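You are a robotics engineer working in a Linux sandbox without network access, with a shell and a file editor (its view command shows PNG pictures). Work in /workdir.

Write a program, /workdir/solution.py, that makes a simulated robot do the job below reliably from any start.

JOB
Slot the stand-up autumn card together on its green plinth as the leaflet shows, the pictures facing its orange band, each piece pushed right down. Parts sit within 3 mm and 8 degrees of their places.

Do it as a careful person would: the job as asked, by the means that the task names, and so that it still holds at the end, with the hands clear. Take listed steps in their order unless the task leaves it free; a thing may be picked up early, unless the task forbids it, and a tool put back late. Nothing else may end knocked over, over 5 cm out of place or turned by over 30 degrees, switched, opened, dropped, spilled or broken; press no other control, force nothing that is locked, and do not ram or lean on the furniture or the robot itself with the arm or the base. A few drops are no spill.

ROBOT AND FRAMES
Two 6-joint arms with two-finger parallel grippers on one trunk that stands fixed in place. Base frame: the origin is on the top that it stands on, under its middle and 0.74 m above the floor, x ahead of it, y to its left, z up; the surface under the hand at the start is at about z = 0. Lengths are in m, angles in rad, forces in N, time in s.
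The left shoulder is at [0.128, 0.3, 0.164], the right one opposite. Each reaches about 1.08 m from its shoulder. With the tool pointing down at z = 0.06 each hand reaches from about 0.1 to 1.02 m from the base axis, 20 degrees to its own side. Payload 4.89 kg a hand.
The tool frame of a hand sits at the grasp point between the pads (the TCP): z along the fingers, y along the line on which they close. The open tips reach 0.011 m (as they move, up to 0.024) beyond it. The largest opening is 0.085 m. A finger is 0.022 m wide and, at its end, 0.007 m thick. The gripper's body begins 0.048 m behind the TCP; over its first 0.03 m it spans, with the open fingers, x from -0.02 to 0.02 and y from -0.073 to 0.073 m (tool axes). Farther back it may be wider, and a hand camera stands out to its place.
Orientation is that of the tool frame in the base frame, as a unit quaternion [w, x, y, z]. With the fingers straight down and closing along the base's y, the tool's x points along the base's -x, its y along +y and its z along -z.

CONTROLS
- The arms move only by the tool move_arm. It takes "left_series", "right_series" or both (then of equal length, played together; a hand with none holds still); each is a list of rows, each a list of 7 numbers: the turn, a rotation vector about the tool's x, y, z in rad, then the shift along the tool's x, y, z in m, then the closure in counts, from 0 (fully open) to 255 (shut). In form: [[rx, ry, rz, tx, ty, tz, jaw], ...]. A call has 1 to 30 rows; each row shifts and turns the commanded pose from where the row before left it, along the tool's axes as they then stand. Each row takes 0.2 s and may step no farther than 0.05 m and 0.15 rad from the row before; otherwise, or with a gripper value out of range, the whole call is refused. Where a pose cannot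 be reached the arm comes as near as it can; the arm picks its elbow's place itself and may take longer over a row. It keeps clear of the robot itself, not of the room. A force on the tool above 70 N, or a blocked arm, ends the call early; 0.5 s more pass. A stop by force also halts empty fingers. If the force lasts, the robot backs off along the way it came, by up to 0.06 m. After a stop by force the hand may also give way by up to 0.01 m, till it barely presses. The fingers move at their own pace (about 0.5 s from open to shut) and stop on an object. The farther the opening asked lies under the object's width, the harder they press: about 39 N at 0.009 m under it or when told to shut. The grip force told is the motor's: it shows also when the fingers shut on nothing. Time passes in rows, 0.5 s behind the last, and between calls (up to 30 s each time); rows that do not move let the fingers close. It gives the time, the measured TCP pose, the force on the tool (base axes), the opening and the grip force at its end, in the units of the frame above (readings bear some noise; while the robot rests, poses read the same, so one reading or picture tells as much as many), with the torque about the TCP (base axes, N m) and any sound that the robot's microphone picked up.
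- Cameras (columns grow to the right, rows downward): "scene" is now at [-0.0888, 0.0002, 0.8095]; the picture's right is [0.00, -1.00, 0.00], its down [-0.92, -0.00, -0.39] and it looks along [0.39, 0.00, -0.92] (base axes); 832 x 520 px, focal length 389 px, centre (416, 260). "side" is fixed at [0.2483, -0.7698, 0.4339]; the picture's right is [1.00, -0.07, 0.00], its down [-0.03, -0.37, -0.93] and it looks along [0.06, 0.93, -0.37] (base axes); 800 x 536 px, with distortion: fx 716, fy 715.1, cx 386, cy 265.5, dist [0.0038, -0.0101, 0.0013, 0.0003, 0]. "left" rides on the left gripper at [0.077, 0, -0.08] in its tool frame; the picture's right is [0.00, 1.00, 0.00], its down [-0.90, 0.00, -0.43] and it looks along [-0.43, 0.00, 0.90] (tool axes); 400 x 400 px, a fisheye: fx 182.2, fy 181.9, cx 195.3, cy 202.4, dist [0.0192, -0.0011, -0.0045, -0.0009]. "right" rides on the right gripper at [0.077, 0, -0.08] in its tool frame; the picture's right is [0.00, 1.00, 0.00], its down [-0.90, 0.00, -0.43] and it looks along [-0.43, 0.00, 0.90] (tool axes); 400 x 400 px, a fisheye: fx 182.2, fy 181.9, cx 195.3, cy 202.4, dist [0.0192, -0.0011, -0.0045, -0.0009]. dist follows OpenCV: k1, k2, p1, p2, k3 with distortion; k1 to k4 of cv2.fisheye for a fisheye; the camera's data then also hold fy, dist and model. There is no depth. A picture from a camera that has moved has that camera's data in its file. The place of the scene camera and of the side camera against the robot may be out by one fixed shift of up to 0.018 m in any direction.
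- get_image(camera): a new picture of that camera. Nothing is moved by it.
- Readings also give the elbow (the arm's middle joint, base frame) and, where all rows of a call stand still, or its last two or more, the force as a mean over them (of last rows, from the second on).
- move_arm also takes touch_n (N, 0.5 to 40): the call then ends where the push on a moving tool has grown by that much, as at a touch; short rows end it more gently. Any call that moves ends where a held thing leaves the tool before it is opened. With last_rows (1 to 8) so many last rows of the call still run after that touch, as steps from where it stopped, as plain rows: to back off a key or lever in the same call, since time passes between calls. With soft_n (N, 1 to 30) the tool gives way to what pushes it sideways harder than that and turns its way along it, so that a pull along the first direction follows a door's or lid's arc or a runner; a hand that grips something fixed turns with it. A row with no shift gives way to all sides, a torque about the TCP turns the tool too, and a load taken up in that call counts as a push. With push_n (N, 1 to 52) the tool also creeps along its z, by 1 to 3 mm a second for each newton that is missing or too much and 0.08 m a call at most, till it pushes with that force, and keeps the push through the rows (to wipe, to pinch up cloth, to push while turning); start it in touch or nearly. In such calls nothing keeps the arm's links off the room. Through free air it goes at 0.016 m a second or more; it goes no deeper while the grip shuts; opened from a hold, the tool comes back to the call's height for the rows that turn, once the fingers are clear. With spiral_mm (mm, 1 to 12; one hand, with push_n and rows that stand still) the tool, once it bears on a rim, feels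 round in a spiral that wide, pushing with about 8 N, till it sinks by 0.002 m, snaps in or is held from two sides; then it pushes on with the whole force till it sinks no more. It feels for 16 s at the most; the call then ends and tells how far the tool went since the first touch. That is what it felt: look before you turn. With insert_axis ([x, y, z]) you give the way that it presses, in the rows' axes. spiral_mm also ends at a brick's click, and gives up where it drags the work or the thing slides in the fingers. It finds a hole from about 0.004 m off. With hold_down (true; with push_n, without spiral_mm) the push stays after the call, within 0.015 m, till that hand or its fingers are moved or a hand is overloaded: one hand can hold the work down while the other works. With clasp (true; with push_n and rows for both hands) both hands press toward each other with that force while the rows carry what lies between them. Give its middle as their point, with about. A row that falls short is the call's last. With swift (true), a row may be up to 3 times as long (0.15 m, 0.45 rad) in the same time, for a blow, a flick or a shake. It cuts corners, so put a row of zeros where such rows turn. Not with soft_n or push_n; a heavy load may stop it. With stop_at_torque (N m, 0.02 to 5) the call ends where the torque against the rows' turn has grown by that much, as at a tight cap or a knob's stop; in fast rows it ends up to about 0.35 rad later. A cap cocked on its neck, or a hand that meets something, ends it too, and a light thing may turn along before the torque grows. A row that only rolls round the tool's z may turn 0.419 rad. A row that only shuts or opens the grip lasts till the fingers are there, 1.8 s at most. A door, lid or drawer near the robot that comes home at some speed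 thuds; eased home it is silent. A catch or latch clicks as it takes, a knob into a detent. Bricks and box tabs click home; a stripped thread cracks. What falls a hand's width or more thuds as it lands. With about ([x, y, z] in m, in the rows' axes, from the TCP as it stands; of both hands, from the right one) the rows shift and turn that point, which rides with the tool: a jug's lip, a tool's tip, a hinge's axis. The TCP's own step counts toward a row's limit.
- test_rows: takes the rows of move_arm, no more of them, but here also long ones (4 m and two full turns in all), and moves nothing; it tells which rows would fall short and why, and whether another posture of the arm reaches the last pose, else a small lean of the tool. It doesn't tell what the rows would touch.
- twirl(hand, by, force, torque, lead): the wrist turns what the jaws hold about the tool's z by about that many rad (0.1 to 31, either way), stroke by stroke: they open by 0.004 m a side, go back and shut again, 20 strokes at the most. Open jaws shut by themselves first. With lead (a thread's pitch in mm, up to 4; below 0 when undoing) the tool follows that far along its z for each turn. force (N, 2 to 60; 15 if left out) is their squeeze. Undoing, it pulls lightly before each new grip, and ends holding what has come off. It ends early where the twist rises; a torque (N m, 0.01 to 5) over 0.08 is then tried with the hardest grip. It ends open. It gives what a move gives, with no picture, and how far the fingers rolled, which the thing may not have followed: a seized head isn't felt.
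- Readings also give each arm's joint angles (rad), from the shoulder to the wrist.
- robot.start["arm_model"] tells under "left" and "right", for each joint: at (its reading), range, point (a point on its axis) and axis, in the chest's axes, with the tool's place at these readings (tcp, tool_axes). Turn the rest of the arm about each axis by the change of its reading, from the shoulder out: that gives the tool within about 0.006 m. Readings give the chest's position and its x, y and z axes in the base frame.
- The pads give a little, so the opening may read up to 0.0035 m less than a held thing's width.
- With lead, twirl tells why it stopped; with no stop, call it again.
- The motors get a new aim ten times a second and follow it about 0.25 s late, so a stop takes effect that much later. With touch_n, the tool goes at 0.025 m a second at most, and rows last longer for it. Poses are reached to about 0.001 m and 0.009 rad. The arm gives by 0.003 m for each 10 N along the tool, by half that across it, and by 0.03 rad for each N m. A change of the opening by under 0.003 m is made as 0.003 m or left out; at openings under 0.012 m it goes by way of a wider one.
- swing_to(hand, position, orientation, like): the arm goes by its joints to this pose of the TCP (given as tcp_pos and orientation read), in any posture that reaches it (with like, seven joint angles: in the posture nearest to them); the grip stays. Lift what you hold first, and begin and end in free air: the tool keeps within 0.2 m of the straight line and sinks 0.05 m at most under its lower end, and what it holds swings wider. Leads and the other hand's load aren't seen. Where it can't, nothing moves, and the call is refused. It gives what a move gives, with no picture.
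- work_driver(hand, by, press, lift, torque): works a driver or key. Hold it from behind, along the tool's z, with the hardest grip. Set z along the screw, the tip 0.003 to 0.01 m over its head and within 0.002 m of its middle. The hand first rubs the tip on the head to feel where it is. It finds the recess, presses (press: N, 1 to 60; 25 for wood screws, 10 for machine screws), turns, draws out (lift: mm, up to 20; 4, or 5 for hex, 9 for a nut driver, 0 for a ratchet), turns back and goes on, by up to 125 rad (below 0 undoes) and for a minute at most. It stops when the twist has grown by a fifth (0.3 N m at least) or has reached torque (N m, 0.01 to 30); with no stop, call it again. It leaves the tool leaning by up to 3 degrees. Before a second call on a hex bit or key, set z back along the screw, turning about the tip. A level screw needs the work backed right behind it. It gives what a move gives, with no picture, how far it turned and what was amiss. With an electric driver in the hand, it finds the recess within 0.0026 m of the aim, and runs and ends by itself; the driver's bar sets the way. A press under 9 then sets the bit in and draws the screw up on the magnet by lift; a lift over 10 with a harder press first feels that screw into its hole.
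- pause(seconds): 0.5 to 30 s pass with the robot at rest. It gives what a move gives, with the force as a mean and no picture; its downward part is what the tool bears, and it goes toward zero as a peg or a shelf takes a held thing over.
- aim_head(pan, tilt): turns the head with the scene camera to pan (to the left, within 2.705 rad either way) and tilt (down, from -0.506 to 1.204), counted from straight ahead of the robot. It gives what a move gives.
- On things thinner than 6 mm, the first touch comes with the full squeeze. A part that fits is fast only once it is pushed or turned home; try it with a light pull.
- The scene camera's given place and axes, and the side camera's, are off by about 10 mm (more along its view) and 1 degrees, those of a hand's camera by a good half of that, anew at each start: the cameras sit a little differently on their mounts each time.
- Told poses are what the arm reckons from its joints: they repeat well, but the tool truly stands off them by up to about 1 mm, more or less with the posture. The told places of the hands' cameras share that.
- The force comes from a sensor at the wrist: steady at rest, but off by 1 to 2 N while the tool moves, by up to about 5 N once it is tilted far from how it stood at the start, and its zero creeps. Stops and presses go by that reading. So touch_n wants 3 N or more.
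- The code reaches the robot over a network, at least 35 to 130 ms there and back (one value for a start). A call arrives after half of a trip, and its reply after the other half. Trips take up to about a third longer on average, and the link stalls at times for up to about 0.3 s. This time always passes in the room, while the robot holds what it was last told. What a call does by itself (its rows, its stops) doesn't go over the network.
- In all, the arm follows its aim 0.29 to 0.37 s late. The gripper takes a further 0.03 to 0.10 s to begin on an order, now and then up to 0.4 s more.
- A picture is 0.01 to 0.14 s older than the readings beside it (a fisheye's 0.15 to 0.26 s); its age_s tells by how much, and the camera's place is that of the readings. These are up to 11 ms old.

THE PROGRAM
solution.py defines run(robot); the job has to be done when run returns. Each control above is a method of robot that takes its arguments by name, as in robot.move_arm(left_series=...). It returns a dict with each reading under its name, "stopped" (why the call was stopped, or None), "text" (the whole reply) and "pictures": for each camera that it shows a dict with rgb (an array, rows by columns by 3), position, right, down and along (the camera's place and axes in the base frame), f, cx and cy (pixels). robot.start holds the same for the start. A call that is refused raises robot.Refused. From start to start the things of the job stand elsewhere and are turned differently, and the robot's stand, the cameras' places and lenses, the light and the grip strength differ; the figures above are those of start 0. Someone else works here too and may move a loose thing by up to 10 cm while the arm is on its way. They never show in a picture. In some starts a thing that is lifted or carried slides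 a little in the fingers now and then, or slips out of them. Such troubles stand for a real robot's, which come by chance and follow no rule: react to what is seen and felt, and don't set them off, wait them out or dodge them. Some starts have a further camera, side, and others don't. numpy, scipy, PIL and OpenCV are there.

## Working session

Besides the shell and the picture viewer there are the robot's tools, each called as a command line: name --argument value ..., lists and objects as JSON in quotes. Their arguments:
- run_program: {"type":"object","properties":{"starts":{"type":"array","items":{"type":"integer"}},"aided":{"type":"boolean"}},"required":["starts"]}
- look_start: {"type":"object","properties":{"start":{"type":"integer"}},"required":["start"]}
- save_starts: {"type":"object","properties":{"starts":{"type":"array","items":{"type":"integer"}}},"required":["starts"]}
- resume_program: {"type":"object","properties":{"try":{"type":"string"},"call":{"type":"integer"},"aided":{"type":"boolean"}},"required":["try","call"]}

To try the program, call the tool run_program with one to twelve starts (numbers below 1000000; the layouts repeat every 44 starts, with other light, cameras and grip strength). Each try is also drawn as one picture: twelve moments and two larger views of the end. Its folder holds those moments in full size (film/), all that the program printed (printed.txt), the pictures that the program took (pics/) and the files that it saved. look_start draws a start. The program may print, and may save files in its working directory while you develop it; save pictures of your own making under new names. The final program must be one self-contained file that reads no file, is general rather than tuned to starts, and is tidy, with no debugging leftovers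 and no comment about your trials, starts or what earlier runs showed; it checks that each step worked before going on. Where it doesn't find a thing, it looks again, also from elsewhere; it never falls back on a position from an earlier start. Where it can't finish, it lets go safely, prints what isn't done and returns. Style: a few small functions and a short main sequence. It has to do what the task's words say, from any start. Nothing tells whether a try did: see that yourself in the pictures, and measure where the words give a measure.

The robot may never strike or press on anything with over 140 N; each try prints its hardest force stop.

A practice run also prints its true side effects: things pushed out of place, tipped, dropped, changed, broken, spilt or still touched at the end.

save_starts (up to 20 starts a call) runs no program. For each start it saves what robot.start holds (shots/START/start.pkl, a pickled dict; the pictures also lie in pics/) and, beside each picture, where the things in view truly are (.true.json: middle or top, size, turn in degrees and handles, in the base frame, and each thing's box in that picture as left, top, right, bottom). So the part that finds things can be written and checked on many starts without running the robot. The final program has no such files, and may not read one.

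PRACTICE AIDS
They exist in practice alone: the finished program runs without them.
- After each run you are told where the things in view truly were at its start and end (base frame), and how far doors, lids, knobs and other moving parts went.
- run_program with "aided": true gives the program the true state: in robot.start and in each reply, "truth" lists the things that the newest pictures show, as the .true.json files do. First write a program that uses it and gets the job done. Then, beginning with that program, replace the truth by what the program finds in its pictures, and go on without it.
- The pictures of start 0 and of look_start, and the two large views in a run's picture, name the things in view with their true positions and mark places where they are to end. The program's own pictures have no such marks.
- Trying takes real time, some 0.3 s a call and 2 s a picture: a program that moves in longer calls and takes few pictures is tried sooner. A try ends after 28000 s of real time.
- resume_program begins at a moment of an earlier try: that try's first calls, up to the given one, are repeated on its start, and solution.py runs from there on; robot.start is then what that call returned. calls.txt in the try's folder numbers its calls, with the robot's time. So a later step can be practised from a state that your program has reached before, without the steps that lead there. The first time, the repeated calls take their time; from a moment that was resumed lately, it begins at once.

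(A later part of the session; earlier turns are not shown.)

```bash
cd /workdir/runs; for d in 015_start* 016_start*; do echo -n "$d: "; grep -E "lower (tree|banner|backdrop)|  lean" $d/notes.txt | awk '{if($2=="lean") printf "L%.1f ",$3; else printf "%s%.1f ",substr($3,1,3),$4}'; echo; done | grep -v ": $"; grep -h "HELD\|OFF" 015_start*/notes.txt | awk '$2=="HELD"' | python3 -c "
import sys,re
for l in sys.stdin:
    v=[float(x) for x in re.search(r'd=\[(.*?)\]',l).group(1).split()]
    if abs(v[2])>1.5 or abs(v[0])>1.8: print(' '.join(l.split()[2:-2]),end=' | ')
"
```

```text
015_start0: bac8.5 bac0.1 L-0.7 tre43.0 tre4.9 L-0.4 tre43.0 tre0.1 L-0.5 ban20.2 ban0.0 
015_start10: bac6.3 bac6.5 bac16.4 bac0.0 L-0.5 tre43.2 tre-0.3 L-0.6 tre45.1 tre-0.1 L-0.1 ban20.7 ban-0.3 
015_start21: bac-0.1 
015_start24: bac0.0 L-0.6 tre43.8 tre0.1 L0.0 tre45.0 tre-0.3 L0.0 ban20.1 ban-0.1 
015_start3: bac0.1 L-4.0 tre42.8 tre0.0 L0.3 tre45.2 tre-0.2 L-0.6 ban19.9 ban0.2 
015_start4: bac6.4 bac-0.0 L-4.0 tre43.5 tre-0.1 L-0.5 tre43.0 tre-0.1 
015_start5: bac0.1 L-0.5 tre43.1 tre0.1 L-0.0 tre43.5 tre-0.3 L-1.1 ban19.9 ban0.0 
015_start8: bac6.5 bac6.5 bac16.2 bac0.2 L0.6 tre45.1 tre0.1 L-0.1 tre50.4 L-1.8 tre64.6 L-1.0 tre64.0 L2.3 tre61.4 L2.3 tre93.8 tre9.9 tre9.4 tre19.7 tre-0.3 L2.3 tre62.7 L2.3 tre62.2 L2.3 tre49.6 L2.3 tre48.4 L1.7 tre46.0 tre6.2 tre5.7 tre16.0 tre0.0 L2.3 tre43.2 tre35.3 L1.7 tre43.3 tre30.9 L-4.0 ban20.8 ban-5.8 
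016_start12: bac13.3 bac11.8 bac12.1 bac9.9 bac8.6 bac9.3 bac9.4 bac8.5 bac10.5 bac0.0 
016_start14: bac8.3 bac2.1 bac10.4 bac7.2 bac1.9 bac10.0 bac6.7 bac2.2 bac9.9 bac0.1 L0.6 tre42.9 tre2.7 
016_start17: bac0.1 L-0.0 tre45.3 tre4.4 L-0.2 ban20.5 ban-4.4 
016_start18: bac-0.3 L-0.6 tre45.5 tre0.2 
016_start19: bac-0.0 
016_start20: bac-0.3 L3.4 tre42.8 tre-0.2 L-0.1 tre43.4 tre-0.0 
016_start22: bac6.0 bac5.9 bac15.8 bac0.2 
016_start25: bac-0.1 L3.1 tre42.9 tre-0.1 
birch d=[-0.3 0.1 -4.7] yaw+0 tilt1 | tree d=[ 1.2 1.3 -4.4] yaw-0 tilt2 | tree d=[ 2.1 -0.9 -39.6] yaw-0 tilt0 | birch d=[-0.3 -0.1 -6.5] yaw-0 tilt0 | backdrop d=[ 0.9 -0.1 -39.1] yaw+0 tilt1 | backdrop d=[ 0.3 0.4 -6.8] yaw+0 tilt0 | acorn d=[-17.2 0.1 -0.4] yaw+0 tilt1 | acorn d=[-16.3 0.2 -0.3] yaw+0 tilt0 | acorn d=[-16.6 -0.1 0. ] yaw+0 tilt0 | acorn d=[-16.3 -0. -0.4] yaw+0 tilt0 | acorn d=[-3.2 0.8 -0.1] yaw-0 tilt0 | acorn d=[-3.1 0.5 0.1] yaw+0 tilt0 | acorn d=[-3.5 -0.2 0.3] yaw+0 tilt1 | acorn d=[-2.4 0.4 -0.2] yaw+0 tilt0 | toadstool d=[-22.2 0.6 -0.4] yaw-0 tilt0 | toadstool d=[-22.9 0.7 -0.3] yaw+0 tilt2 | toadstool d=[-22.9 0.5 0.5] yaw+0 tilt2 | toadstool d=[-21.9 0.5 -0.1] yaw+0 tilt2 | pumpkin d=[ 1.4 -29.3 -163. ] yaw+4 tilt115 | beech d=[-0.6 -0. -3.9] yaw-0 tilt1 | tree d=[ 29.4 -30.2 -124.6] yaw+60 tilt90 | tree d=[ 2. 0.6 -0.2] yaw-1 tilt0 | birch d=[ 0.5 1.5 -39.4] yaw+0 tilt3 | banner d=[-41.8 28.8 -64.3] yaw-12 tilt0 | acorn d=[ -0.9 -0.7 -39.7] yaw-0 tilt0 | pumpkin d=[ 0.2 0.3 -3.5] yaw-0 tilt0 | maple d=[ 0.9 0.1 -3.2] yaw+0 tilt0 | backdrop d=[ -0.7 0.2 -39.4] yaw-1 tilt0 | toadstool d=[ 0.3 0.7 -2.9] yaw-0 tilt0 | beech d=[ -65. 30. -166.1] yaw+59 tilt90 | pumpkin d=[ 0.3 0.2 -40. ] yaw-1 tilt0 | backdrop d=[ 0.2 0.3 -6. ] yaw+0 tilt0 | tree d=[ 0.8 0.1 -4. ] yaw+0 tilt1 |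 tree d=[ 0.8 0.1 -3.8] yaw+1 tilt1 | tree d=[ 1. 0.2 -3.9] yaw+1 tilt1 | tree d=[ 0.7 0.2 -3.7] yaw+0 tilt1 | tree d=[ 1.4 -0.2 -3.7] yaw+0 tilt1 | tree d=[ 1.1 0.6 -9.3] yaw+0 tilt1 | tree d=[ 0.3 0.5 -5.7] yaw+0 tilt2 | tree d=[-0.1 0.5 -5.7] yaw-0 tilt2 | tree d=[ 0.2 -0.3 -5.7] yaw+0 tilt1 | tree d=[ 0.6 0.1 -5.6] yaw+0 tilt1 | tree d=[-0.3 0.1 -5.5] yaw+0 tilt2 | tree d=[-0.1 0.1 -5.1] yaw+0 tilt1 | tree d=[ 0.2 0.3 -5. ] yaw+0 tilt1 | 
```

```bash
cd /workdir/work; wc -l src/*.py; cat src/a_geo.py src/b_kit.py src/c_kin.py
```

```text
   86 src/a_geo.py
   95 src/b_kit.py
   96 src/c_kin.py
  214 src/d_arm.py
  246 src/e_see.py
  139 src/f_find.py
  151 src/f_loose.py
   35 src/g_plan.py
  173 src/h_fit.py
 1235 total
"""Slots the stand-up autumn card together on its plinth, in the order of the leaflet."""
import functools
import itertools

import cv2
import numpy as np
from scipy.ndimage import gaussian_filter, gaussian_filter1d
from scipy.optimize import differential_evolution, least_squares
from scipy.spatial.distance import cdist
from scipy.spatial.transform import Rotation

X, Y, Z = np.eye(3)
NOTHING = np.empty((0, 4))


class Trouble(Exception):
    """A step did not work."""


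# ---------------------------------------------------------------- poses (4 x 4 matrices)

def frame(at=(0, 0, 0), turn=(0, 0, 0)):
    pose = np.eye(4)
    pose[:3, :3] = Rotation.from_rotvec(turn).as_matrix()
    pose[:3, 3] = at
    return pose


def frames(at, turns):
    poses = np.tile(np.eye(4), (len(at), 1, 1))
    poses[:, :3, :3], poses[:, :3, 3] = turns.as_matrix(), at
    return poses


def axes_frame(at, x, z):
    pose = np.eye(4)
    pose[:3] = np.stack([x, np.cross(z, x), z, at], 1)
    return pose


def moved(pose, shift):
    return frame(shift) @ pose


def apply(pose, points):
    """The points carried along by a pose, or by each of a stack of poses."""
    return points @ np.swapaxes(pose[..., :3, :3], -1, -2) + (pose[:3, 3] if pose.ndim == 2 else pose[:, None, :3, 3])


def between(a, b):
    """Turn and shift that lead from pose a to pose b, in the axes of a."""
    step = np.linalg.inv(a) @ b
    return Rotation.from_matrix(step[:3, :3]).as_rotvec(), step[:3, 3]


def distance(a, b):
    """How far apart two poses are, a turn counted at 0.1 m from its axis."""
    turn, shift = between(a, b)
    return np.hypot(np.linalg.norm(shift), 0.1 * np.linalg.norm(turn))


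def line_to(a, b, stride=0.04):
    turn, shift = between(a, b)
    count = int(max(np.linalg.norm(shift) / stride, np.linalg.norm(turn) / 0.14)) + 1
    return [a @ frame(shift * t, turn * t) for t in np.arange(1, count + 1) / count]


def dot(a, b):
    return np.einsum("...i,...i", a, b)


def norm(v):
    return np.sqrt(dot(v, v))


def unit(v):
    return v / (norm(v)[..., None] + 1e-12)


def few(rows, count):
    return rows[::max(1, len(rows) // count)]


def pointing_down(at, yaw=0.0, pitch=0.0):
    return frame(at, yaw * Z) @ frame(turn=(np.pi + pitch) * Y)



# ---------------------------------------------------------------- the kit
# Boards and pieces have x to the right, y to the back and z up, seen from their front.

THICK, SEAT, SLOT_DEPTH, GRID = 0.003, 0.004, 0.01, 0.005


def outline(right, left=None):
    """A closed outline (m) from its right and left side, each given from below as x, z, x, z ... (mm)."""
    right, left = (np.reshape(side, (-1, 2)) / 1000 for side in (right, left or right))
    return np.vstack([right, left[::-1] * [-1, 1]])


FOOT = [9, 0, 11, 3, 11, 10, 14, 10, 14, 17.7]
OUTLINES = {
    "acorn": outline(FOOT + [7.7, 17.7, 11.2, 23.7, 12.6, 31, 11.7, 38, 6, 43, 2.5, 44.5, 0.5, 48],
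                     FOOT + [10.8, 17.7, 12.6, 23.7, 12.8, 31, 10.7, 37.5, 5, 43.5, 2, 45]),
    "pumpkin": outline(FOOT + [19, 21.5, 22.3, 27.5, 22.9, 33, 21, 39.5, 16.5, 44, 10, 46, 4, 46, 4, 52.5]),
    "toadstool": outline(FOOT + [6.5, 17.7, 6.5, 30.2, 19.6, 30.2, 19.4, 34, 17.3, 41, 13, 47, 7, 50.8, 2, 52]),
    "birch": outline(FOOT + [4, 17.7, 4, 29, 17.4, 31.7, 23.5, 36.6, 24.7, 41.2, 21, 43, 24, 47, 24, 52, 20, 54, 22, 61,
                             22, 64.3, 17, 64.3, 17, 69.6, 14.2, 73.6, 12.7, 79.5, 10.5, 82, 3.7, 77.5],
                     FOOT + [4, 17.7, 4, 28, 7.7, 28.7, 14, 35.6, 21, 46.3, 24.7, 58, 23, 61.3, 15.2, 59, 15.6, 72,
                             13.7, 73.4, 9, 71.5, 7, 78.5]),
    "maple": outline(FOOT + [4, 17.7, 4, 29.7, 8.2, 28.8, 17, 30.7, 21, 34, 20.6, 38.2, 24.8, 41.3, 28.3, 51.3, 21, 56.4,
                             21, 62.5, 18, 66.4, 16, 76, 14, 77.3, 1, 75],
                     FOOT + [4, 17.7, 4, 32, 6, 34.4, 13, 34.5, 20.7, 37.4, 24.8, 43.6, 25.2, 48.6, 28.3, 58, 22.3, 59.6,
                             20.7, 67.4, 17, 69.3, 12, 74.7, 3.3, 70]),
    "beech": outline(FOOT + [4, 17.7, 4, 35.8, 11, 41.3, 16.3, 49, 17.8, 58, 16, 68.4, 11.2, 75.5, 4, 84],
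                     FOOT + [4, 17.7, 4, 28.5, 6, 28.5, 13.4, 41, 17.3, 52, 17.8, 59, 16, 67.4, 11.4, 74]),
    "backdrop": outline([48, 0, 50, 3, 50, 10, 95, 10, 95, 95, 83.7, 95, 81.7, 92, 81.7, 60, 78.3, 60, 78.3, 92, 76.3, 95]),
    "tree": outline([0, 50.6, 1.7, 50.6, 1.7, 3, 3.7, 0, 25, 0, 25, 90, 6, 110, -3, 116],
                    [1.7, 50.6, 1.7, 3, 3.7, 0, 36, 0, 36, 116, 27.7, 116, 25.7, 113, 25.7, 102, 22.3, 102, 22.3, 113,
                     20.3, 116]),
    "banner": outline([76.3, 0, 78.3, 3, 78.3, 12, 81.7, 12, 81.7, 3, 83.7, 0, 98, 0, 93, 15, 98, 30]),
}

# Colours as the mean of log(red / green) and log(green / blue), and their spread. Only the trees' backs are printed.
PLAIN = (0.08, 0.13, 0.02)
TINTS = {"acorn": (0.27, 0.47, 0.22), "pumpkin": (0.48, 0.66, 0.27), "toadstool": (0.52, 0.17, 0.38),
         "birch": (0.18, 0.9, 0.38), "maple": (0.68, 0.2, 0.36), "beech": (-0.15, 0.58, 0.19),
         "backdrop": (0.26, 0.42, 0.04), "tree": (0.06, 0.52, 0.34), "banner": (0.15, 0.13, 0.12)}

# The leaflet's steps: piece, its place on the plinth, its turn there, and the height at which its foot meets its slot.
STEPS = [("acorn", (-0.072, -0.047, SEAT), 0, 0.014), ("acorn", (0.072, -0.047, SEAT), 0, 0.014),
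         ("pumpkin", (-0.026, -0.047, SEAT), 0, 0.014), ("toadstool", (0.026, -0.047, SEAT), 0, 0.014),
         ("birch", (-0.055, -0.01, SEAT), 0, 0.014), ("maple", (0, -0.01, SEAT), 0, 0.014),
         ("beech", (0.055, -0.01, SEAT), 0, 0.014), ("backdrop", (0, 0.043, SEAT), 0, 0.014),
         ("tree", (-0.08, 0.043, 0.014), np.pi / 2, 0.099), ("tree", (0.08, 0.043, 0.014), np.pi / 2, 0.099),
         ("banner", (0, 0.019, 0.104), 0, 0.13)]


class Board:
    """The plinth or a holder: a flat block with slots (x, y, length) along its x."""

    def __init__(self, name, size, top, slots):
        self.name, self.size, self.top, self.slots = name, np.array(size), top, slots
        self.pose, self.searched, self.facing = None, name == "plinth", 0.0
        self.corners = np.array([(x * size[0] / 2, y * size[1] / 2, 0) for x in (-1, 1) for y in (-1, 1)])


class Piece:
    """A cut-out; its origin is at its foot. It stands on a board, at a place in that board's frame."""

    def __init__(self, name, goal, turn, entry):
        self.name, self.goal, self.entry = name, frame(goal, turn * Z), entry
        self.outline = OUTLINES[name]
        self.height = self.outline[:, 1].max()
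        self.board = self.place = None
        low, high = self.outline.min(0) + 0.004, self.outline.max(0) - 0.004
        xs, zs = (np.linspace(a, b, int((b - a) / 0.012) + 2) for a, b in zip(low, high))
        self.balls = np.array([(x, 0, z, 0.005) for x in xs for z in zs if self.inside(x, z) > -0.003])
        self.face = np.array([(x, 0, z) for x in np.arange(-0.1, 0.1, GRID) for z in np.arange(0, 0.12, GRID)
                              if self.inside(x, z) > 0.0025])
        self.centre = self.face.mean(0)
        self.tints = TINTS[name], TINTS[name] if name == "tree" else PLAIN
        sides = zip(self.outline, np.roll(self.outline, -1, 0) - self.outline)
        self.rim = np.array([(x, 0, z, *unit(np.insert(side, 1, 0))) for corner, side in sides
                             for count in [round(np.linalg.norm(side) / 0.003)] for k in range(count)
                             for x, z in [corner + side * (k + 0.5) / count]])

    def inside(self, x, z):
        """How far the point lies within the outline."""
        return cv2.pointPolygonTest(self.outline.astype(np.float32) * 1000, (x * 1000, z * 1000), True) / 1000

    @property
    def pose(self):
        return self.board.pose @ self.place


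def make_boards():
    slots = [(0, 0.043, 0.1006)] + [(x, y, 0.0226) for _, (x, y, _), _, _ in STEPS[:7]]
    return [Board("plinth", (0.21, 0.14), 0.014, slots),
            Board("small holder", (0.156, 0.184), 0.015, [(0, y, 0.146) for y in (-0.07, 0, 0.07)]),
            Board("large holder", (0.23, 0.224), 0.015, [(0, y, 0.22) for y in (-0.09, -0.03, 0.03, 0.09)])]

# ---------------------------------------------------------------- the robot's body

SHOULDER = np.array([0.06, -0.42, 0.164])
UPPER, FORE, OFFSET, WRIST, HAND = 0.425, 0.392, 0.134, 0.1, 0.242
JOINT_LOW = np.array([-2.9, -1.6, 0.25, -1.1, 0.3, -3.02])
JOINT_HIGH = np.array([2.9, 1.9, 2.82, 4.7, 2.85, 3.02])
MIRROR = {"left": np.array([1, -1, 1]), "right": np.array([1, 1, 1])}
TIP = 0.024
LENS = axes_frame([0.077, 0, -0.08], Y, np.array([-0.4305, 0, 0.9026]))


def joints_for(side, pose):
    """Joint angles that reach the pose with the elbow up, or None."""
    x, z, at = (pose[:3, i] * MIRROR[side] for i in (0, 2, 3))
    wrist = at - HAND * z - SHOULDER
    radius = np.hypot(*wrist[:2])
    if radius <= OFFSET:
        return None
    pan = np.arctan2(wrist[1], wrist[0]) - np.arcsin(OFFSET / radius)
    out, across = np.array([[np.cos(pan), np.sin(pan), 0], [-np.sin(pan), np.cos(pan), 0]])
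    link = unit(np.cross(z, across))
    u, v = (wrist - WRIST * link) @ out, (wrist - WRIST * link)[2]
    bend = (u * u + v * v - UPPER ** 2 - FORE ** 2) / (2 * UPPER * FORE)
    if abs(bend) > 1:
        return None
    elbow = np.arccos(bend)
    lift = np.arctan2(u, v) - np.arctan2(FORE * np.sin(elbow), UPPER + FORE * bend)
    return np.array([pan, lift, elbow, lift + elbow + np.arctan2(link[2], link @ out),
                     np.arccos(z @ across), np.arctan2(np.cross(x, link) @ z, -link @ x)])


def rod(a, b, radius, count):
    """A rod as a row of balls (x, y, z, radius)."""
    return np.c_[np.linspace(a, b, count), np.full(count, radius)]


def arm_balls():
    """Balls round shoulder, upper arm, elbow, forearm and wrist, as weights of the arm's six directions."""
    up, across, upper, fore, link, ahead = np.eye(6)
    elbow = UPPER * upper
    first = elbow + FORE * fore
    second = first + OFFSET * across
    third = second + WRIST * link
    return np.vstack([rod(-0.13 * up, 0.02 * up, 0.065, 4), rod(0.05 * across, 0.155 * across, 0.062, 4),
                      rod(0.138 * across + 0.05 * upper, elbow + 0.138 * across, 0.052, 10),
                      rod(elbow + 0.02 * across, elbow + 0.15 * across, 0.06, 4),
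                      rod(elbow + 0.06 * fore, first, 0.042, 9), rod(first - 0.015 * across, second, 0.042, 5),
                      rod(second - 0.01 * link, third, 0.042, 4),
                      rod(third - 0.02 * ahead, third + 0.12 * ahead, 0.042, 5)])


ARM_BALLS, ROOT, FOREARM_END = arm_balls(), 18, 31


def posture(side, q):
    """The tool's pose and the balls round the arm at these joint angles."""
    out, across = np.array([[np.cos(q[0]), np.sin(q[0]), 0], [-np.sin(q[0]), np.cos(q[0]), 0]])
    upper, fore, link, normal = (np.sin(a) * out + np.cos(a) * Z for a in
                                 (q[1], q[1] + q[2], q[1] + q[2] - q[3] + np.pi / 2, q[1] + q[2] - q[3] + np.pi))
    z = np.cos(q[4]) * across + np.sin(q[4]) * normal
    x = -np.cos(q[5]) * link - np.sin(q[5]) * (np.cos(q[4]) * normal - np.sin(q[4]) * across)
    at = SHOULDER + UPPER * upper + FORE * fore + OFFSET * across + WRIST * link + HAND * z
    centres = SHOULDER + ARM_BALLS[:, :6] @ [Z, across, upper, fore, link, z]
    return axes_frame(*(v * MIRROR[side] for v in (at, x, z))), np.c_[centres * MIRROR[side], ARM_BALLS[:, 6]]


def tip_reach(opening):
    """How far the fingertips stand beyond the tool point at this opening."""
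    return TIP - 0.013 * (opening / 0.085) ** 2.5


@functools.cache
def hand_balls(opening):
    """Balls round the gripper and its camera, in the tool frame."""
    half, tip = opening / 2, tip_reach(opening)
    finger = [(x, half + y, tip - z, r) for x in (-0.006, 0.006)
              for y, z, r in ((0.003, 0.005, 0.005), (0.005, 0.016, 0.007), (0.008, 0.03, 0.009))]
    finger += [(0, half + 0.013, tip - 0.046, 0.016), (0, 0.032 + half * 0.55, tip - 0.063, 0.016),
               (0, 0.04 + half * 0.3, -0.065, 0.02)]
    body = [(0, 0, -0.09, 0.042), (0.05, 0, -0.11, 0.02), (0.082, 0, -0.092, 0.025)]
    return np.vstack([finger, np.array(finger) * [1, -1, 1, 1], body])


def carry_balls(pose, balls):
    return np.c_[apply(pose, balls[:, :3]), balls[:, 3]]


def gap(a, b):
    return (cdist(a[:, :3], b[:, :3]) - a[:, 3:] - b[:, 3]).min() if len(a) and len(b) else np.inf


MAST = np.vstack([rod([0, 0, 0], [0, 0, 0.05], 0.05, 2), rod([-0.1, 0, 0.1], [0.055, 0, 0.1], 0.028, 7),
                  rod([-0.01, 0, 0.12], [-0.15, 0, 0.74], 0.022, 24),
                  rod([-0.11, -0.05, 0.81], [-0.11, 0.05, 0.81], 0.06, 3)])
```

```bash
cd /workdir/work; cat src/d_arm.py
```

```text
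# ---------------------------------------------------------------- moving

WIDE, AJAR, SHUT = 0.085, 0.024, 0.0
OTHER = {"left": "right", "right": "left"}


class Arm:
    """One arm with its last readings, its camera's mount, the piece it holds and its pose on that piece."""

    def __init__(self, robot, side):
        self.robot, self.side, self.reading = robot, side, robot.start
        self.opening, self.piece, self.hold = WIDE, None, None
        self.mount, self.calibrated = np.eye(4), False

    def read(self, key):
        return np.array(self.reading[f"{self.side}_{key}"])

    @property
    def pose(self):
        return frame(self.read("tcp_pos"), Rotation.from_quat(self.read("orientation")[[1, 2, 3, 0]]).as_rotvec())

    @property
    def load(self):
        return carry_balls(np.linalg.inv(self.hold), self.piece.balls) if self.piece else NOTHING

    def rows(self, poses):
        jaw = int(round(255 * (1 - self.opening / WIDE)))
        return [[*map(float, np.concatenate(step)), jaw] for step in map(between, [self.pose] + poses, poses)]

    def play(self, poses, **how):
        """Runs through the poses. Returns why the arm stopped early, or None."""
        rows = self.rows(poses)
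        for first in range(0, len(rows), 30):
            self.reading = self.robot.move_arm(**{f"{self.side}_series": rows[first:first + 30]}, **how)
            if self.reading["stopped"]:
                return self.reading["stopped"]
        return None

    def follow(self, poses):
        """Runs through the poses, which have to be free."""
        stopped = self.play(poses)
        if stopped or distance(self.pose, poses[-1]) > 0.008:
            raise Trouble(f"the {self.side} arm did not arrive: {stopped or 'out of reach'}")

    def go(self, pose, stride=0.04):
        self.follow(line_to(self.pose, pose, stride))

    def feel(self, pose, force=4, stride=0.002):
        """Goes toward the pose till it touches something. Returns whether it did."""
        return self.play(line_to(self.pose, pose, stride), touch_n=force) is not None

    def grip(self, opening):
        self.opening = opening
        self.play([self.pose] * 2)

    def reaches(self, poses):
        return "every row is in reach" in self.robot.test_rows(**{f"{self.side}_series": self.rows(poses)})["text"]


class Bench:
    """The robot and what it knows of the kit."""

    def __init__(self, robot):
        self.arms = {side: Arm(robot, side) for side in OTHER}
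        self.boards = make_boards()
        self.plinth, *self.holders = self.boards
        self.pieces = [Piece(*step) for step in STEPS]

    @property
    def far_side(self):
        """The leaflet stands no nearer than this."""
        return max([0.37] + [board.pose[0] @ [*corner, 1] for board in self.boards if board.pose is not None
                             for corner in board.corners]) + 0.01

    def ground(self, points):
        """The height of the table or the board under each point."""
        heights = np.zeros(points.shape[:-1])
        for board in self.boards:
            x, y, _ = np.moveaxis(np.abs(apply(np.linalg.inv(board.pose), points)), -1, 0)
            heights[(x < board.size[0] / 2) & (y < board.size[1] / 2)] = board.top
        return heights

    def standing(self, but=None):
        """Balls round the standing pieces. The far half of a holder counts as full until it has been searched."""
        balls = [carry_balls(piece.pose, piece.balls) for piece in self.pieces if piece.board and piece is not but]
        for holder in self.holders:
            if holder.pose is not None and not holder.searched:
                tops = apply(holder.pose, [(t * length, y, 0.115) for _, y, length in holder.slots
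                                           for t in np.linspace(-0.4, 0.4, 12)])
                balls += [(*top, 0.005) for top in tops if top[0] > holder.pose[0, 3]]
        return np.vstack([NOTHING] + balls)


class Stance:
    """An arm with its tool at a pose: the joint angles, and balls round arm, hand and load."""

    def __init__(self, side, pose, opening=AJAR, *load):
        self.q, self.balls = joints_for(side, pose), NOTHING
        if self.q is not None:
            self.balls = np.vstack([posture(side, self.q)[1],
                                    carry_balls(pose, np.vstack([hand_balls(opening), *load]))])

    def leeway(self, bench, things, floor=0.016):
        """Spare room to the joints' ends, the robot, the things, the boards and the leaflet behind them."""
        if self.q is None:
            return -1.0
        x, _, z, radius = self.balls[FOREARM_END:].T
        behind = np.maximum((bench.far_side - x) * 0.89 + z * 0.45, np.minimum(z - 0.28, 0.63 - x))
        return min(0.3 * np.minimum(self.q - JOINT_LOW, JOINT_HIGH - self.q).min(),
                   gap(self.balls[FOREARM_END:], self.balls[:ROOT]) - 0.036, gap(self.balls, MAST) - 0.01,
                   gap(self.balls, things) - 0.004, (z - radius).min() - floor, (behind - radius).min())


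def resting_pose(side, bearing):
    at = np.array([SHOULDER[0] + 0.33 * np.cos(bearing), SHOULDER[1] + 0.33 * np.sin(bearing), 0.38])
    return pointing_down(at * MIRROR[side], bearing * MIRROR[side][1] + np.pi / 2)


BEARINGS = (0.2, -0.3, 0.6, -0.9, -1.5, -2.1)
RESTING = {side: [Stance(side, resting_pose(side, bearing), WIDE) for bearing in BEARINGS] for side in OTHER}


def sweep_room(arm, stances, things):
    """Spare room of the shoulder, which swings low over the table, on its way to these stances."""
    pans = [joints_for(arm.side, arm.pose)[0]] + [stance.q[0] for stance in stances]
    balls = [(*(SHOULDER + reach * np.array([-np.sin(pan), np.cos(pan), 0])) * MIRROR[arm.side], 0.062)
             for pan in np.arange(min(pans), max(pans) + 0.04, 0.08) for reach in (0.12, 0.155)]
    return gap(np.array(balls), things) - 0.004


def best_rest(bench, arm, stances, things):
    """Where the other arm is out of the way of these stances: the spare room and its pose."""
    other, balls = bench.arms[OTHER[arm.side]], np.vstack([stance.balls for stance in stances])
    rests = sorted(zip(RESTING[other.side], BEARINGS),
                   key=lambda rest: distance(other.pose, resting_pose(other.side, rest[1])) > 0.02)
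    best = (-np.inf, None)
    for stance, bearing in rests:
        room = min(gap(balls, stance.balls) - 0.05, sweep_room(other, [stance], things), 0.005)
        if room > best[0]:
            best = (room, resting_pose(other.side, bearing))
        if room == 0.005:
            break
    return best


def room_for(bench, arm, stances, things):
    """The least spare room at these stances, up to 5 mm."""
    room = min(stance.leeway(bench, things) for stance in stances)
    if room < -0.03:
        return room
    return min(room, sweep_room(arm, stances, things), best_rest(bench, arm, stances, things)[0])


def is_free(bench, arm, pose):
    return room_for(bench, arm, [Stance(arm.side, pose, arm.opening, arm.load)], bench.standing()) > 0.002


def make_room(bench, arm, poses):
    """Sends the other arm to a resting pose that leaves these poses free."""
    other = bench.arms[OTHER[arm.side]]
    rest = best_rest(bench, arm, [Stance(arm.side, pose, arm.opening) for pose in poses], bench.standing())[1]
    if distance(other.pose, rest) > 0.02:
        travel(bench, other, rest)


def swing(side, a, b):
    """Poses from a to b with all joints turning evenly."""
    qa, qb = joints_for(side, a), joints_for(side, b)
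    for count in itertools.count(max(1, int(np.abs(qb - qa).max() / 0.14))):
        poses = [posture(side, q)[0] for q in np.linspace(qa, qb, count + 1)]
        if all(len(line_to(p, q, 0.045)) == 1 for p, q in zip(poses, poses[1:])):
            return poses[1:]


def routes(arm, goal):
    """Ways to the goal as lists of legs: up, across and down, at growing heights and by way of a resting pose."""
    for via, height in itertools.product((None, BEARINGS[0]), (0, 0.2, 0.26, 0.32, 0.38)):
        a, b = (moved(p, max(0, height - p[2, 3]) * Z) for p in (arm.pose, goal))
        if all(joints_for(arm.side, p) is not None for p in (a, b)):
            stops = [a, b] if via is None else [a, resting_pose(arm.side, via), b]
            across = [p for pair in zip(stops, stops[1:]) for p in swing(arm.side, *pair)]
            yield line_to(arm.pose, a), across, line_to(b, goal)


def travel(bench, arm, goal):
    """Takes the arm to the goal on the lowest way that is clear."""
    other = bench.arms[OTHER[arm.side]]
    rival, things = Stance(other.side, other.pose, other.opening, other.load).balls, bench.standing()

    def room(pose, margin):
        stance = Stance(arm.side, pose, arm.opening, arm.load)
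        return min(stance.leeway(bench, things), gap(stance.balls, rival) - 0.05,
                   gap(stance.balls[FOREARM_END:], things) - margin)

    needed = min(room(arm.pose, 0), room(goal, 0), 0.002) - 0.002
    best, most = None, -np.inf
    for legs in routes(arm, goal):
        spare = min(room(pose, margin) for leg, margin in zip(legs, (0, 0.015, 0)) for pose in leg)
        if spare > most:
            best, most = legs, spare
        if spare >= needed:
            break
    if most < max(needed - 0.012, -0.1):
        raise Trouble(f"no clear way for the {arm.side} arm")
    for leg in best:
        if len(leg) > 1 or distance(arm.pose, leg[-1]) > 0.003:
            arm.follow(leg)


def view_pose(at, yaw):
    """The pose of a hand that points down and has its camera at this point."""
    return pointing_down(at, yaw) @ frame(-LENS[:3, 3])
```

```bash
cd /workdir/work; cat src/e_see.py
```

```text
# ---------------------------------------------------------------- seeing

class View:
    """A picture from a hand's camera, with the pose that the tool had."""

    def __init__(self, arm, picture):
        self.arm, self.lens, self.tool = arm, picture, frame(arm.read("tcp_pos"))
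        self.tool[:3, :3] = np.stack([picture[key] for key in ("right", "down", "along")], 1) @ LENS[:3, :3].T
        self.hand = carry_balls(self.tool, np.vstack([hand_balls(arm.opening), arm.load]))
        self.hand = self.hand[np.linalg.norm(self.hand[:, :3] - self.pose[:3, 3], axis=1) > 0.05]
        self.shade = np.log(picture["rgb"].astype(np.float32) + 25)
        self.slopes = [cv2.Sobel(self.shade, -1, *order, scale=1 / 8) for order in ((1, 0), (0, 1))]

    @property
    def pose(self):
        return self.tool @ LENS @ self.arm.mount

    def pixels(self, points):
        pose, lens = self.pose, self.lens
        local = (points - pose[:3, 3]) @ pose[:3, :3]
        aside = norm(local[..., :2]) + 1e-12
        angle = np.arctan2(aside, local[..., 2])
        scale = angle / aside * np.polyval([*lens["dist"][::-1], 1], angle ** 2)
        return local[..., :2] * scale[..., None] * [lens["f"], lens["fy"]] + [lens["cx"], lens["cy"]]

    def sample(self, pixels, image=None):
        pixels = pixels.astype(np.float32)
        return cv2.remap(self.shade if image is None else image, pixels, None, cv2.INTER_CUBIC,
                         borderMode=cv2.BORDER_REPLICATE)

    def depths(self, things):
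        """For each pixel, how far off the nearest ball of the hand and the things is; 0 outside the lens's circle."""
        height, width = self.shade.shape[:2]
        depths = cv2.circle(np.zeros((height, width), np.float32), (width // 2, height // 2), int(0.48 * height), 9, -1)
        balls = np.vstack([self.hand, things])
        away, pixels = norm(balls[:, :3] - self.pose[:3, 3]), self.pixels(balls[:, :3])
        for k in np.argsort(-away):
            radius = (balls[k, 3] + 0.002) / away[k] * self.lens["f"]
            cv2.circle(depths, np.round(pixels[k]).astype(int), round(radius), float(away[k]), -1)
        return depths

    def sees(self, points, depths):
        """Which of these rows of points are in the picture with nothing before them."""
        nearest = cv2.remap(depths, self.pixels(points).astype(np.float32), None, cv2.INTER_NEAREST)
        return norm(points - self.pose[:3, 3]) < nearest - 0.002


class Sight:
    """A view of the bench as it stands, but for one piece. Poses that are matched in it count from its base."""

    def __init__(self, bench, view, but=None, base=np.eye(4)):
        self.view, self.base, self.ground, self.depths = view, base, bench.ground, view.depths(bench.standing(but))

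    def shows(self, points, margin=0):
        return self.view.sees(points, self.depths) & (points[..., 2] > self.ground(points) + margin)


def look(arm):
    arm.reading = arm.robot.pause(seconds=0.5)
    return View(arm, arm.robot.get_image(camera=arm.side)["pictures"][arm.side])


EDGE, FALL, DARK, LIGHT = range(4)


def board_marks(board, eye):
    """Rows of point, direction and kind along a board's slots and rims, for a camera at eye in its frame."""
    marks = []
    for x, y, length in board.slots:
        marks += [(x + t, y, board.top, *X, DARK) for t in np.linspace(-1, 1, int(length / 0.006) + 1) * (length / 2 - 0.004)]
        marks += [(x + end * length / 2, y, board.top, *-end * Y, FALL) for end in (-1, 1)] * 2
    for out, along in ((X, Y), (Y, -X), (-X, -Y), (-Y, X)):
        reach, half = np.abs([out[:2], along[:2]]) @ board.size / 2
        marks += [(*(out * reach + along * t + board.top * Z), *along, FALL if eye @ out > reach + 0.03 else EDGE)
                  for t in np.arange(0.005 - half, half, 0.007)]
    return np.array(marks)


def mark_pixels(view, pose, marks):
    """Where the marks fall in the picture, and the direction across each."""
    pixels = view.pixels(apply(pose, marks[:, :3]))
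    along = unit(view.pixels(apply(pose, marks[:, :3] + 0.001 * marks[:, 3:6])) - pixels)
    return pixels, np.stack([-along[:, 1], along[:, 0]], 1)


def trace(view, pose, marks, reach):
    """Searches across each mark, reach pixels far. Returns the pixels found, the directions and their contrast."""
    pixels, across = mark_pixels(view, pose, marks)
    steps = np.arange(-reach - 5, reach + 5.1, 0.25)
    slope = gaussian_filter1d(view.sample(pixels[:, None] + steps[:, None] * across[:, None]), 2, axis=1, order=1) * 4
    rise, index = slope.mean(2), np.arange(len(steps))
    half = 0.0017 * view.lens["f"] / np.linalg.norm(apply(pose, marks[:, :3]) - view.pose[:3, 3], axis=1)
    half = np.round(4 * np.clip(half, 1, 4)).astype(int)[:, None]
    before, after = (np.take_along_axis(rise, np.clip(index + side * half, 0, len(steps) - 1), 1) for side in (-1, 1))
    band = (after - before) / 2 - 0.2 * np.abs(after + before)
    scores = np.choose(marks[:, 6:].astype(int), [np.linalg.norm(slope, axis=2) / np.sqrt(3), -rise, band, -band])
    best = np.where(np.abs(steps) <= reach, scores, -1).argmax(1)
    low, top, high = (scores[np.arange(len(marks)), best + k] for k in (-1, 0, 1))
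    offset = steps[best] + 0.25 * np.clip((high - low) / np.maximum(2 * (2 * top - low - high), 1e-6), -0.5, 0.5)
    return pixels + offset[:, None] * across, across, np.where(top >= np.maximum(low, high), top, 0)


def fit(sights, pose_of, start, spread, reaches):
    """Adjusts values, expected within a spread, till the marks of each (view, marks) lie on what the view shows.

    pose_of(values, view) places the marks. Returns the values and the share of marks that were met in each view."""
    values, spread = np.array(start, float), np.array(spread)
    for reach in reaches:
        found = [trace(view, pose_of(values, view), marks, reach) for view, marks in sights]

        def misses(values):
            return [np.where(contrast > 0.025, np.sum(
                (view.pixels(apply(pose_of(values, view), marks[:, :3])) - pixels) * across, 1), 9)
                for (view, marks), (pixels, across, contrast) in zip(sights, found)]

        values = least_squares(lambda v: np.concatenate([*misses(v), 0.3 * (v - start) / spread]), values,
                               loss="cauchy", f_scale=reach / 5, x_scale=spread, max_nfev=12).x
    return values, [np.mean(np.abs(miss) < 0.6) for miss in misses(values)]


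def on_table(values, view=None):
    return frame((values[0], values[1], 0), values[2] * Z)


def table_values(pose):
    return pose[0, 3], pose[1, 3], np.arctan2(pose[1, 0], pose[0, 0])


def board_sight(view, board, pose, things):
    marks = board_marks(board, apply(np.linalg.inv(pose), view.pose[:3, 3]))
    return view, marks[view.sees(apply(pose, marks[None, :, :3]), view.depths(things))[0]]


def fit_board(view, board, pose, things, reaches=(4, 2, 1.5)):
    """The board's pose near a guess, and the share of its marks that the picture bears out."""
    sight = board_sight(view, board, pose, things)
    if len(sight[1]) < 30:
        return pose, 0.0
    values, (share,) = fit([sight], on_table, table_values(pose), (0.02, 0.02, 0.2), reaches)
    return on_table(values), share


def fit_mount(views, board, pose, things, reaches):
    """Like fit_board, with the camera's error on its mount unknown too. Returns pose, error and shares."""
    def seeming(values, view):
        return view.pose @ np.linalg.inv(view.pose @ frame(values[3:6], values[6:])) @ on_table(values)

    sights = [board_sight(view, board, pose, things) for view in views]
    if min(len(marks) for _, marks in sights) < 30:
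        return pose, np.eye(4), [0.0]
    values, shares = fit(sights, seeming, [*table_values(pose), *np.zeros(6)], [0.03, 0.03, 0.3] + [0.006] * 3 + [0.012] * 3,
                         reaches)
    return on_table(values), frame(values[3:6], values[6:]), shares


CELL, CELLS = 0.002, 340


def from_above(view, height, cell=CELL):
    """The picture laid out on a level plane under the camera, and which of its cells are in view."""
    side = (np.arange(CELLS) - CELLS // 2) * cell
    points = np.dstack([*np.meshgrid(side + view.pose[0, 3], side + view.pose[1, 3]), np.full((CELLS, CELLS), height)])
    return view.sample(view.pixels(points)), view.sees(points, view.depths(NOTHING))


def likeness(board, maps, flip):
    """For each cell, how well the board matches if it lies there along the rows."""
    def part(name, x, y, width, height):
        mean = cv2.blur(maps[name], (max(1, round(width / CELL)), max(1, round(height / CELL))))
        return np.roll(mean, (-round(flip * y / CELL), -round(flip * x / CELL)), (0, 1))

    width, depth = board.size
    slots = [part("line", x, y, length, 0) for x, y, length in board.slots]
    rims = [part("row", 0, side * depth / 2, width, 0) + part("column", side * width / 2, 0, 0, depth) for side in (-1, 1)]
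    colour = part("green" if board.name == "plinth" else "wood", 0, 0, width, depth)
    return (np.mean(slots, 0) + np.sum(rims, 0) / 4 + colour) / 3


def spot_boards(view, boards):
    """Where in the picture each board matches best: a list of (likeness, pose)."""
    flat, valid = from_above(view, 0.015)
    red, green, blue = cv2.split(flat)
    layers = np.dstack([flat, valid * ((green > red) & (green > blue + 0.12)),
                        valid * ((red > green + 0.12) & (green > blue + 0.05)), valid]).astype(np.float32)
    best = [(0.0, None)] * len(boards)
    for yaw in np.radians(np.arange(0, 180, 2)):
        turn = cv2.getRotationMatrix2D((CELLS // 2, CELLS // 2), np.degrees(yaw), 1)
        shade, (green, wood, valid) = cv2.warpAffine(flat, turn, (CELLS, CELLS), borderMode=cv2.BORDER_REPLICATE), \
            cv2.split(cv2.warpAffine(layers[..., 3:], turn, (CELLS, CELLS)))
        maps = {"green": green, "wood": wood}
        for name, axis, along in (("row", 0, (7, 1)), ("column", 1, (1, 7))):
            smooth = cv2.blur(shade, along)
            step = functools.reduce(np.maximum, cv2.split(np.abs(np.roll(smooth, 1, axis) - np.roll(smooth, -1, axis))))
            maps[name] = cv2.dilate(np.minimum(step / 0.3, 1) * valid, np.ones(along) [:3, :3])
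        grey = cv2.blur(shade[..., 1], (5, 1))
        dip = np.minimum(np.roll(grey, 2, 0), np.roll(grey, -2, 0)) - grey
        maps["line"] = cv2.dilate(np.clip(dip / 0.25, 0, 1) * valid, np.ones((3, 1)))
        for k, board in enumerate(boards):
            for flip in (1, -1) if board.name == "plinth" else (1,):
                _, score, _, cell = cv2.minMaxLoc(likeness(board, maps, flip))
                if score > best[k][0]:
                    pose = on_table((*view.pose[:2, 3], yaw)) @ frame((*(np.array(cell) - CELLS // 2) * CELL, 0))
                    best[k] = (score, pose @ frame(turn=(flip < 0) * np.pi * Z))
    return best


def rim_match(sight, rim, poses):
    """For each pose of a piece, how much of its silhouette and white cut edge shows."""
    view, poses, outward = sight.view, sight.base @ poses, np.cross(Y, rim[:, 3:])
    turn, eye = np.swapaxes(poses[:, :3, :3], 1, 2), apply(np.linalg.inv(poses), view.pose[None, :3, 3])
    points, level = apply(poses, rim[:, :3]), np.abs(poses[:, 2:3, 1])
    pixels = view.pixels(points)
    along, thick = (view.pixels(points + way @ turn) - pixels for way in (0.003 * rim[:, 3:], THICK / 2 * Y[None]))
    length = np.minimum(norm(along), 1.5) * sight.shows(points, THICK * (1 - 2 * level))
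    along, cut_seen = unit(along), dot(eye - rim[:, :3], outward) > 0
    across = along[..., ::-1] * [-1, 1]
    silhouette = pixels + thick * np.sign(eye[..., 1:2]) * np.where(cut_seen, -1, 1)[..., None]
    slopes = np.stack([view.sample(silhouette, slope) for slope in view.slopes], -1)
    steep, slanted = (norm(dot(slopes, way[..., None, :])) for way in (across, along))
    aside = across * (np.abs(dot(thick, across))[..., None] + 1.4)
    left, middle, right = (view.sample(pixels + side * aside)[..., 2] for side in (-1, 0, 1))
    lit = cut_seen & ((outward @ turn)[..., 2] > 0.3) & (level < 0.5)
    contrast = np.where(lit, middle - np.maximum(left, right), steep - 0.7 * slanted)
    return dot(length, np.tanh(np.maximum(contrast, 0) / 0.1) - 0.3)


def face_match(sight, piece, poses):
    """For each pose of the piece, how well the colour of its face agrees."""
    view, poses = sight.view, sight.base @ poses
    points = apply(poses, few(piece.face, 60))
    seen, eye = sight.shows(points, -0.001), view.pose[:3, 3] - points.mean(1)
    tints, weights = -np.diff(view.sample(view.pixels(points))), seen / (seen.sum(1)[:, None] + 1e-9)
    tint = np.sum(tints * weights[..., None], 1)
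    spread = np.sqrt(dot(norm(tints - tint[:, None]) ** 2, weights))
    slant = dot(unit(eye), poses[:, :3, 1])
    due = np.where(slant[:, None] < 0, *piece.tints)
    wrong = np.hypot(norm(tint - due[:, :2]), 0.15 * np.log((spread + 0.04) / (due[:, 2] + 0.04)))
    area = seen.mean(1) * len(piece.face) * np.maximum(np.abs(slant) - 0.15, 0)
    return np.sqrt(area) * GRID * view.lens["f"] / norm(eye) * (0.6 - np.minimum(wrong * 3, 1.2))


def match(sights, piece, poses):
    """How well the piece matches at each of these poses."""
    return np.mean([rim_match(sight, piece.rim, poses) + face_match(sight, piece, poses) for sight in sights], 0)
```

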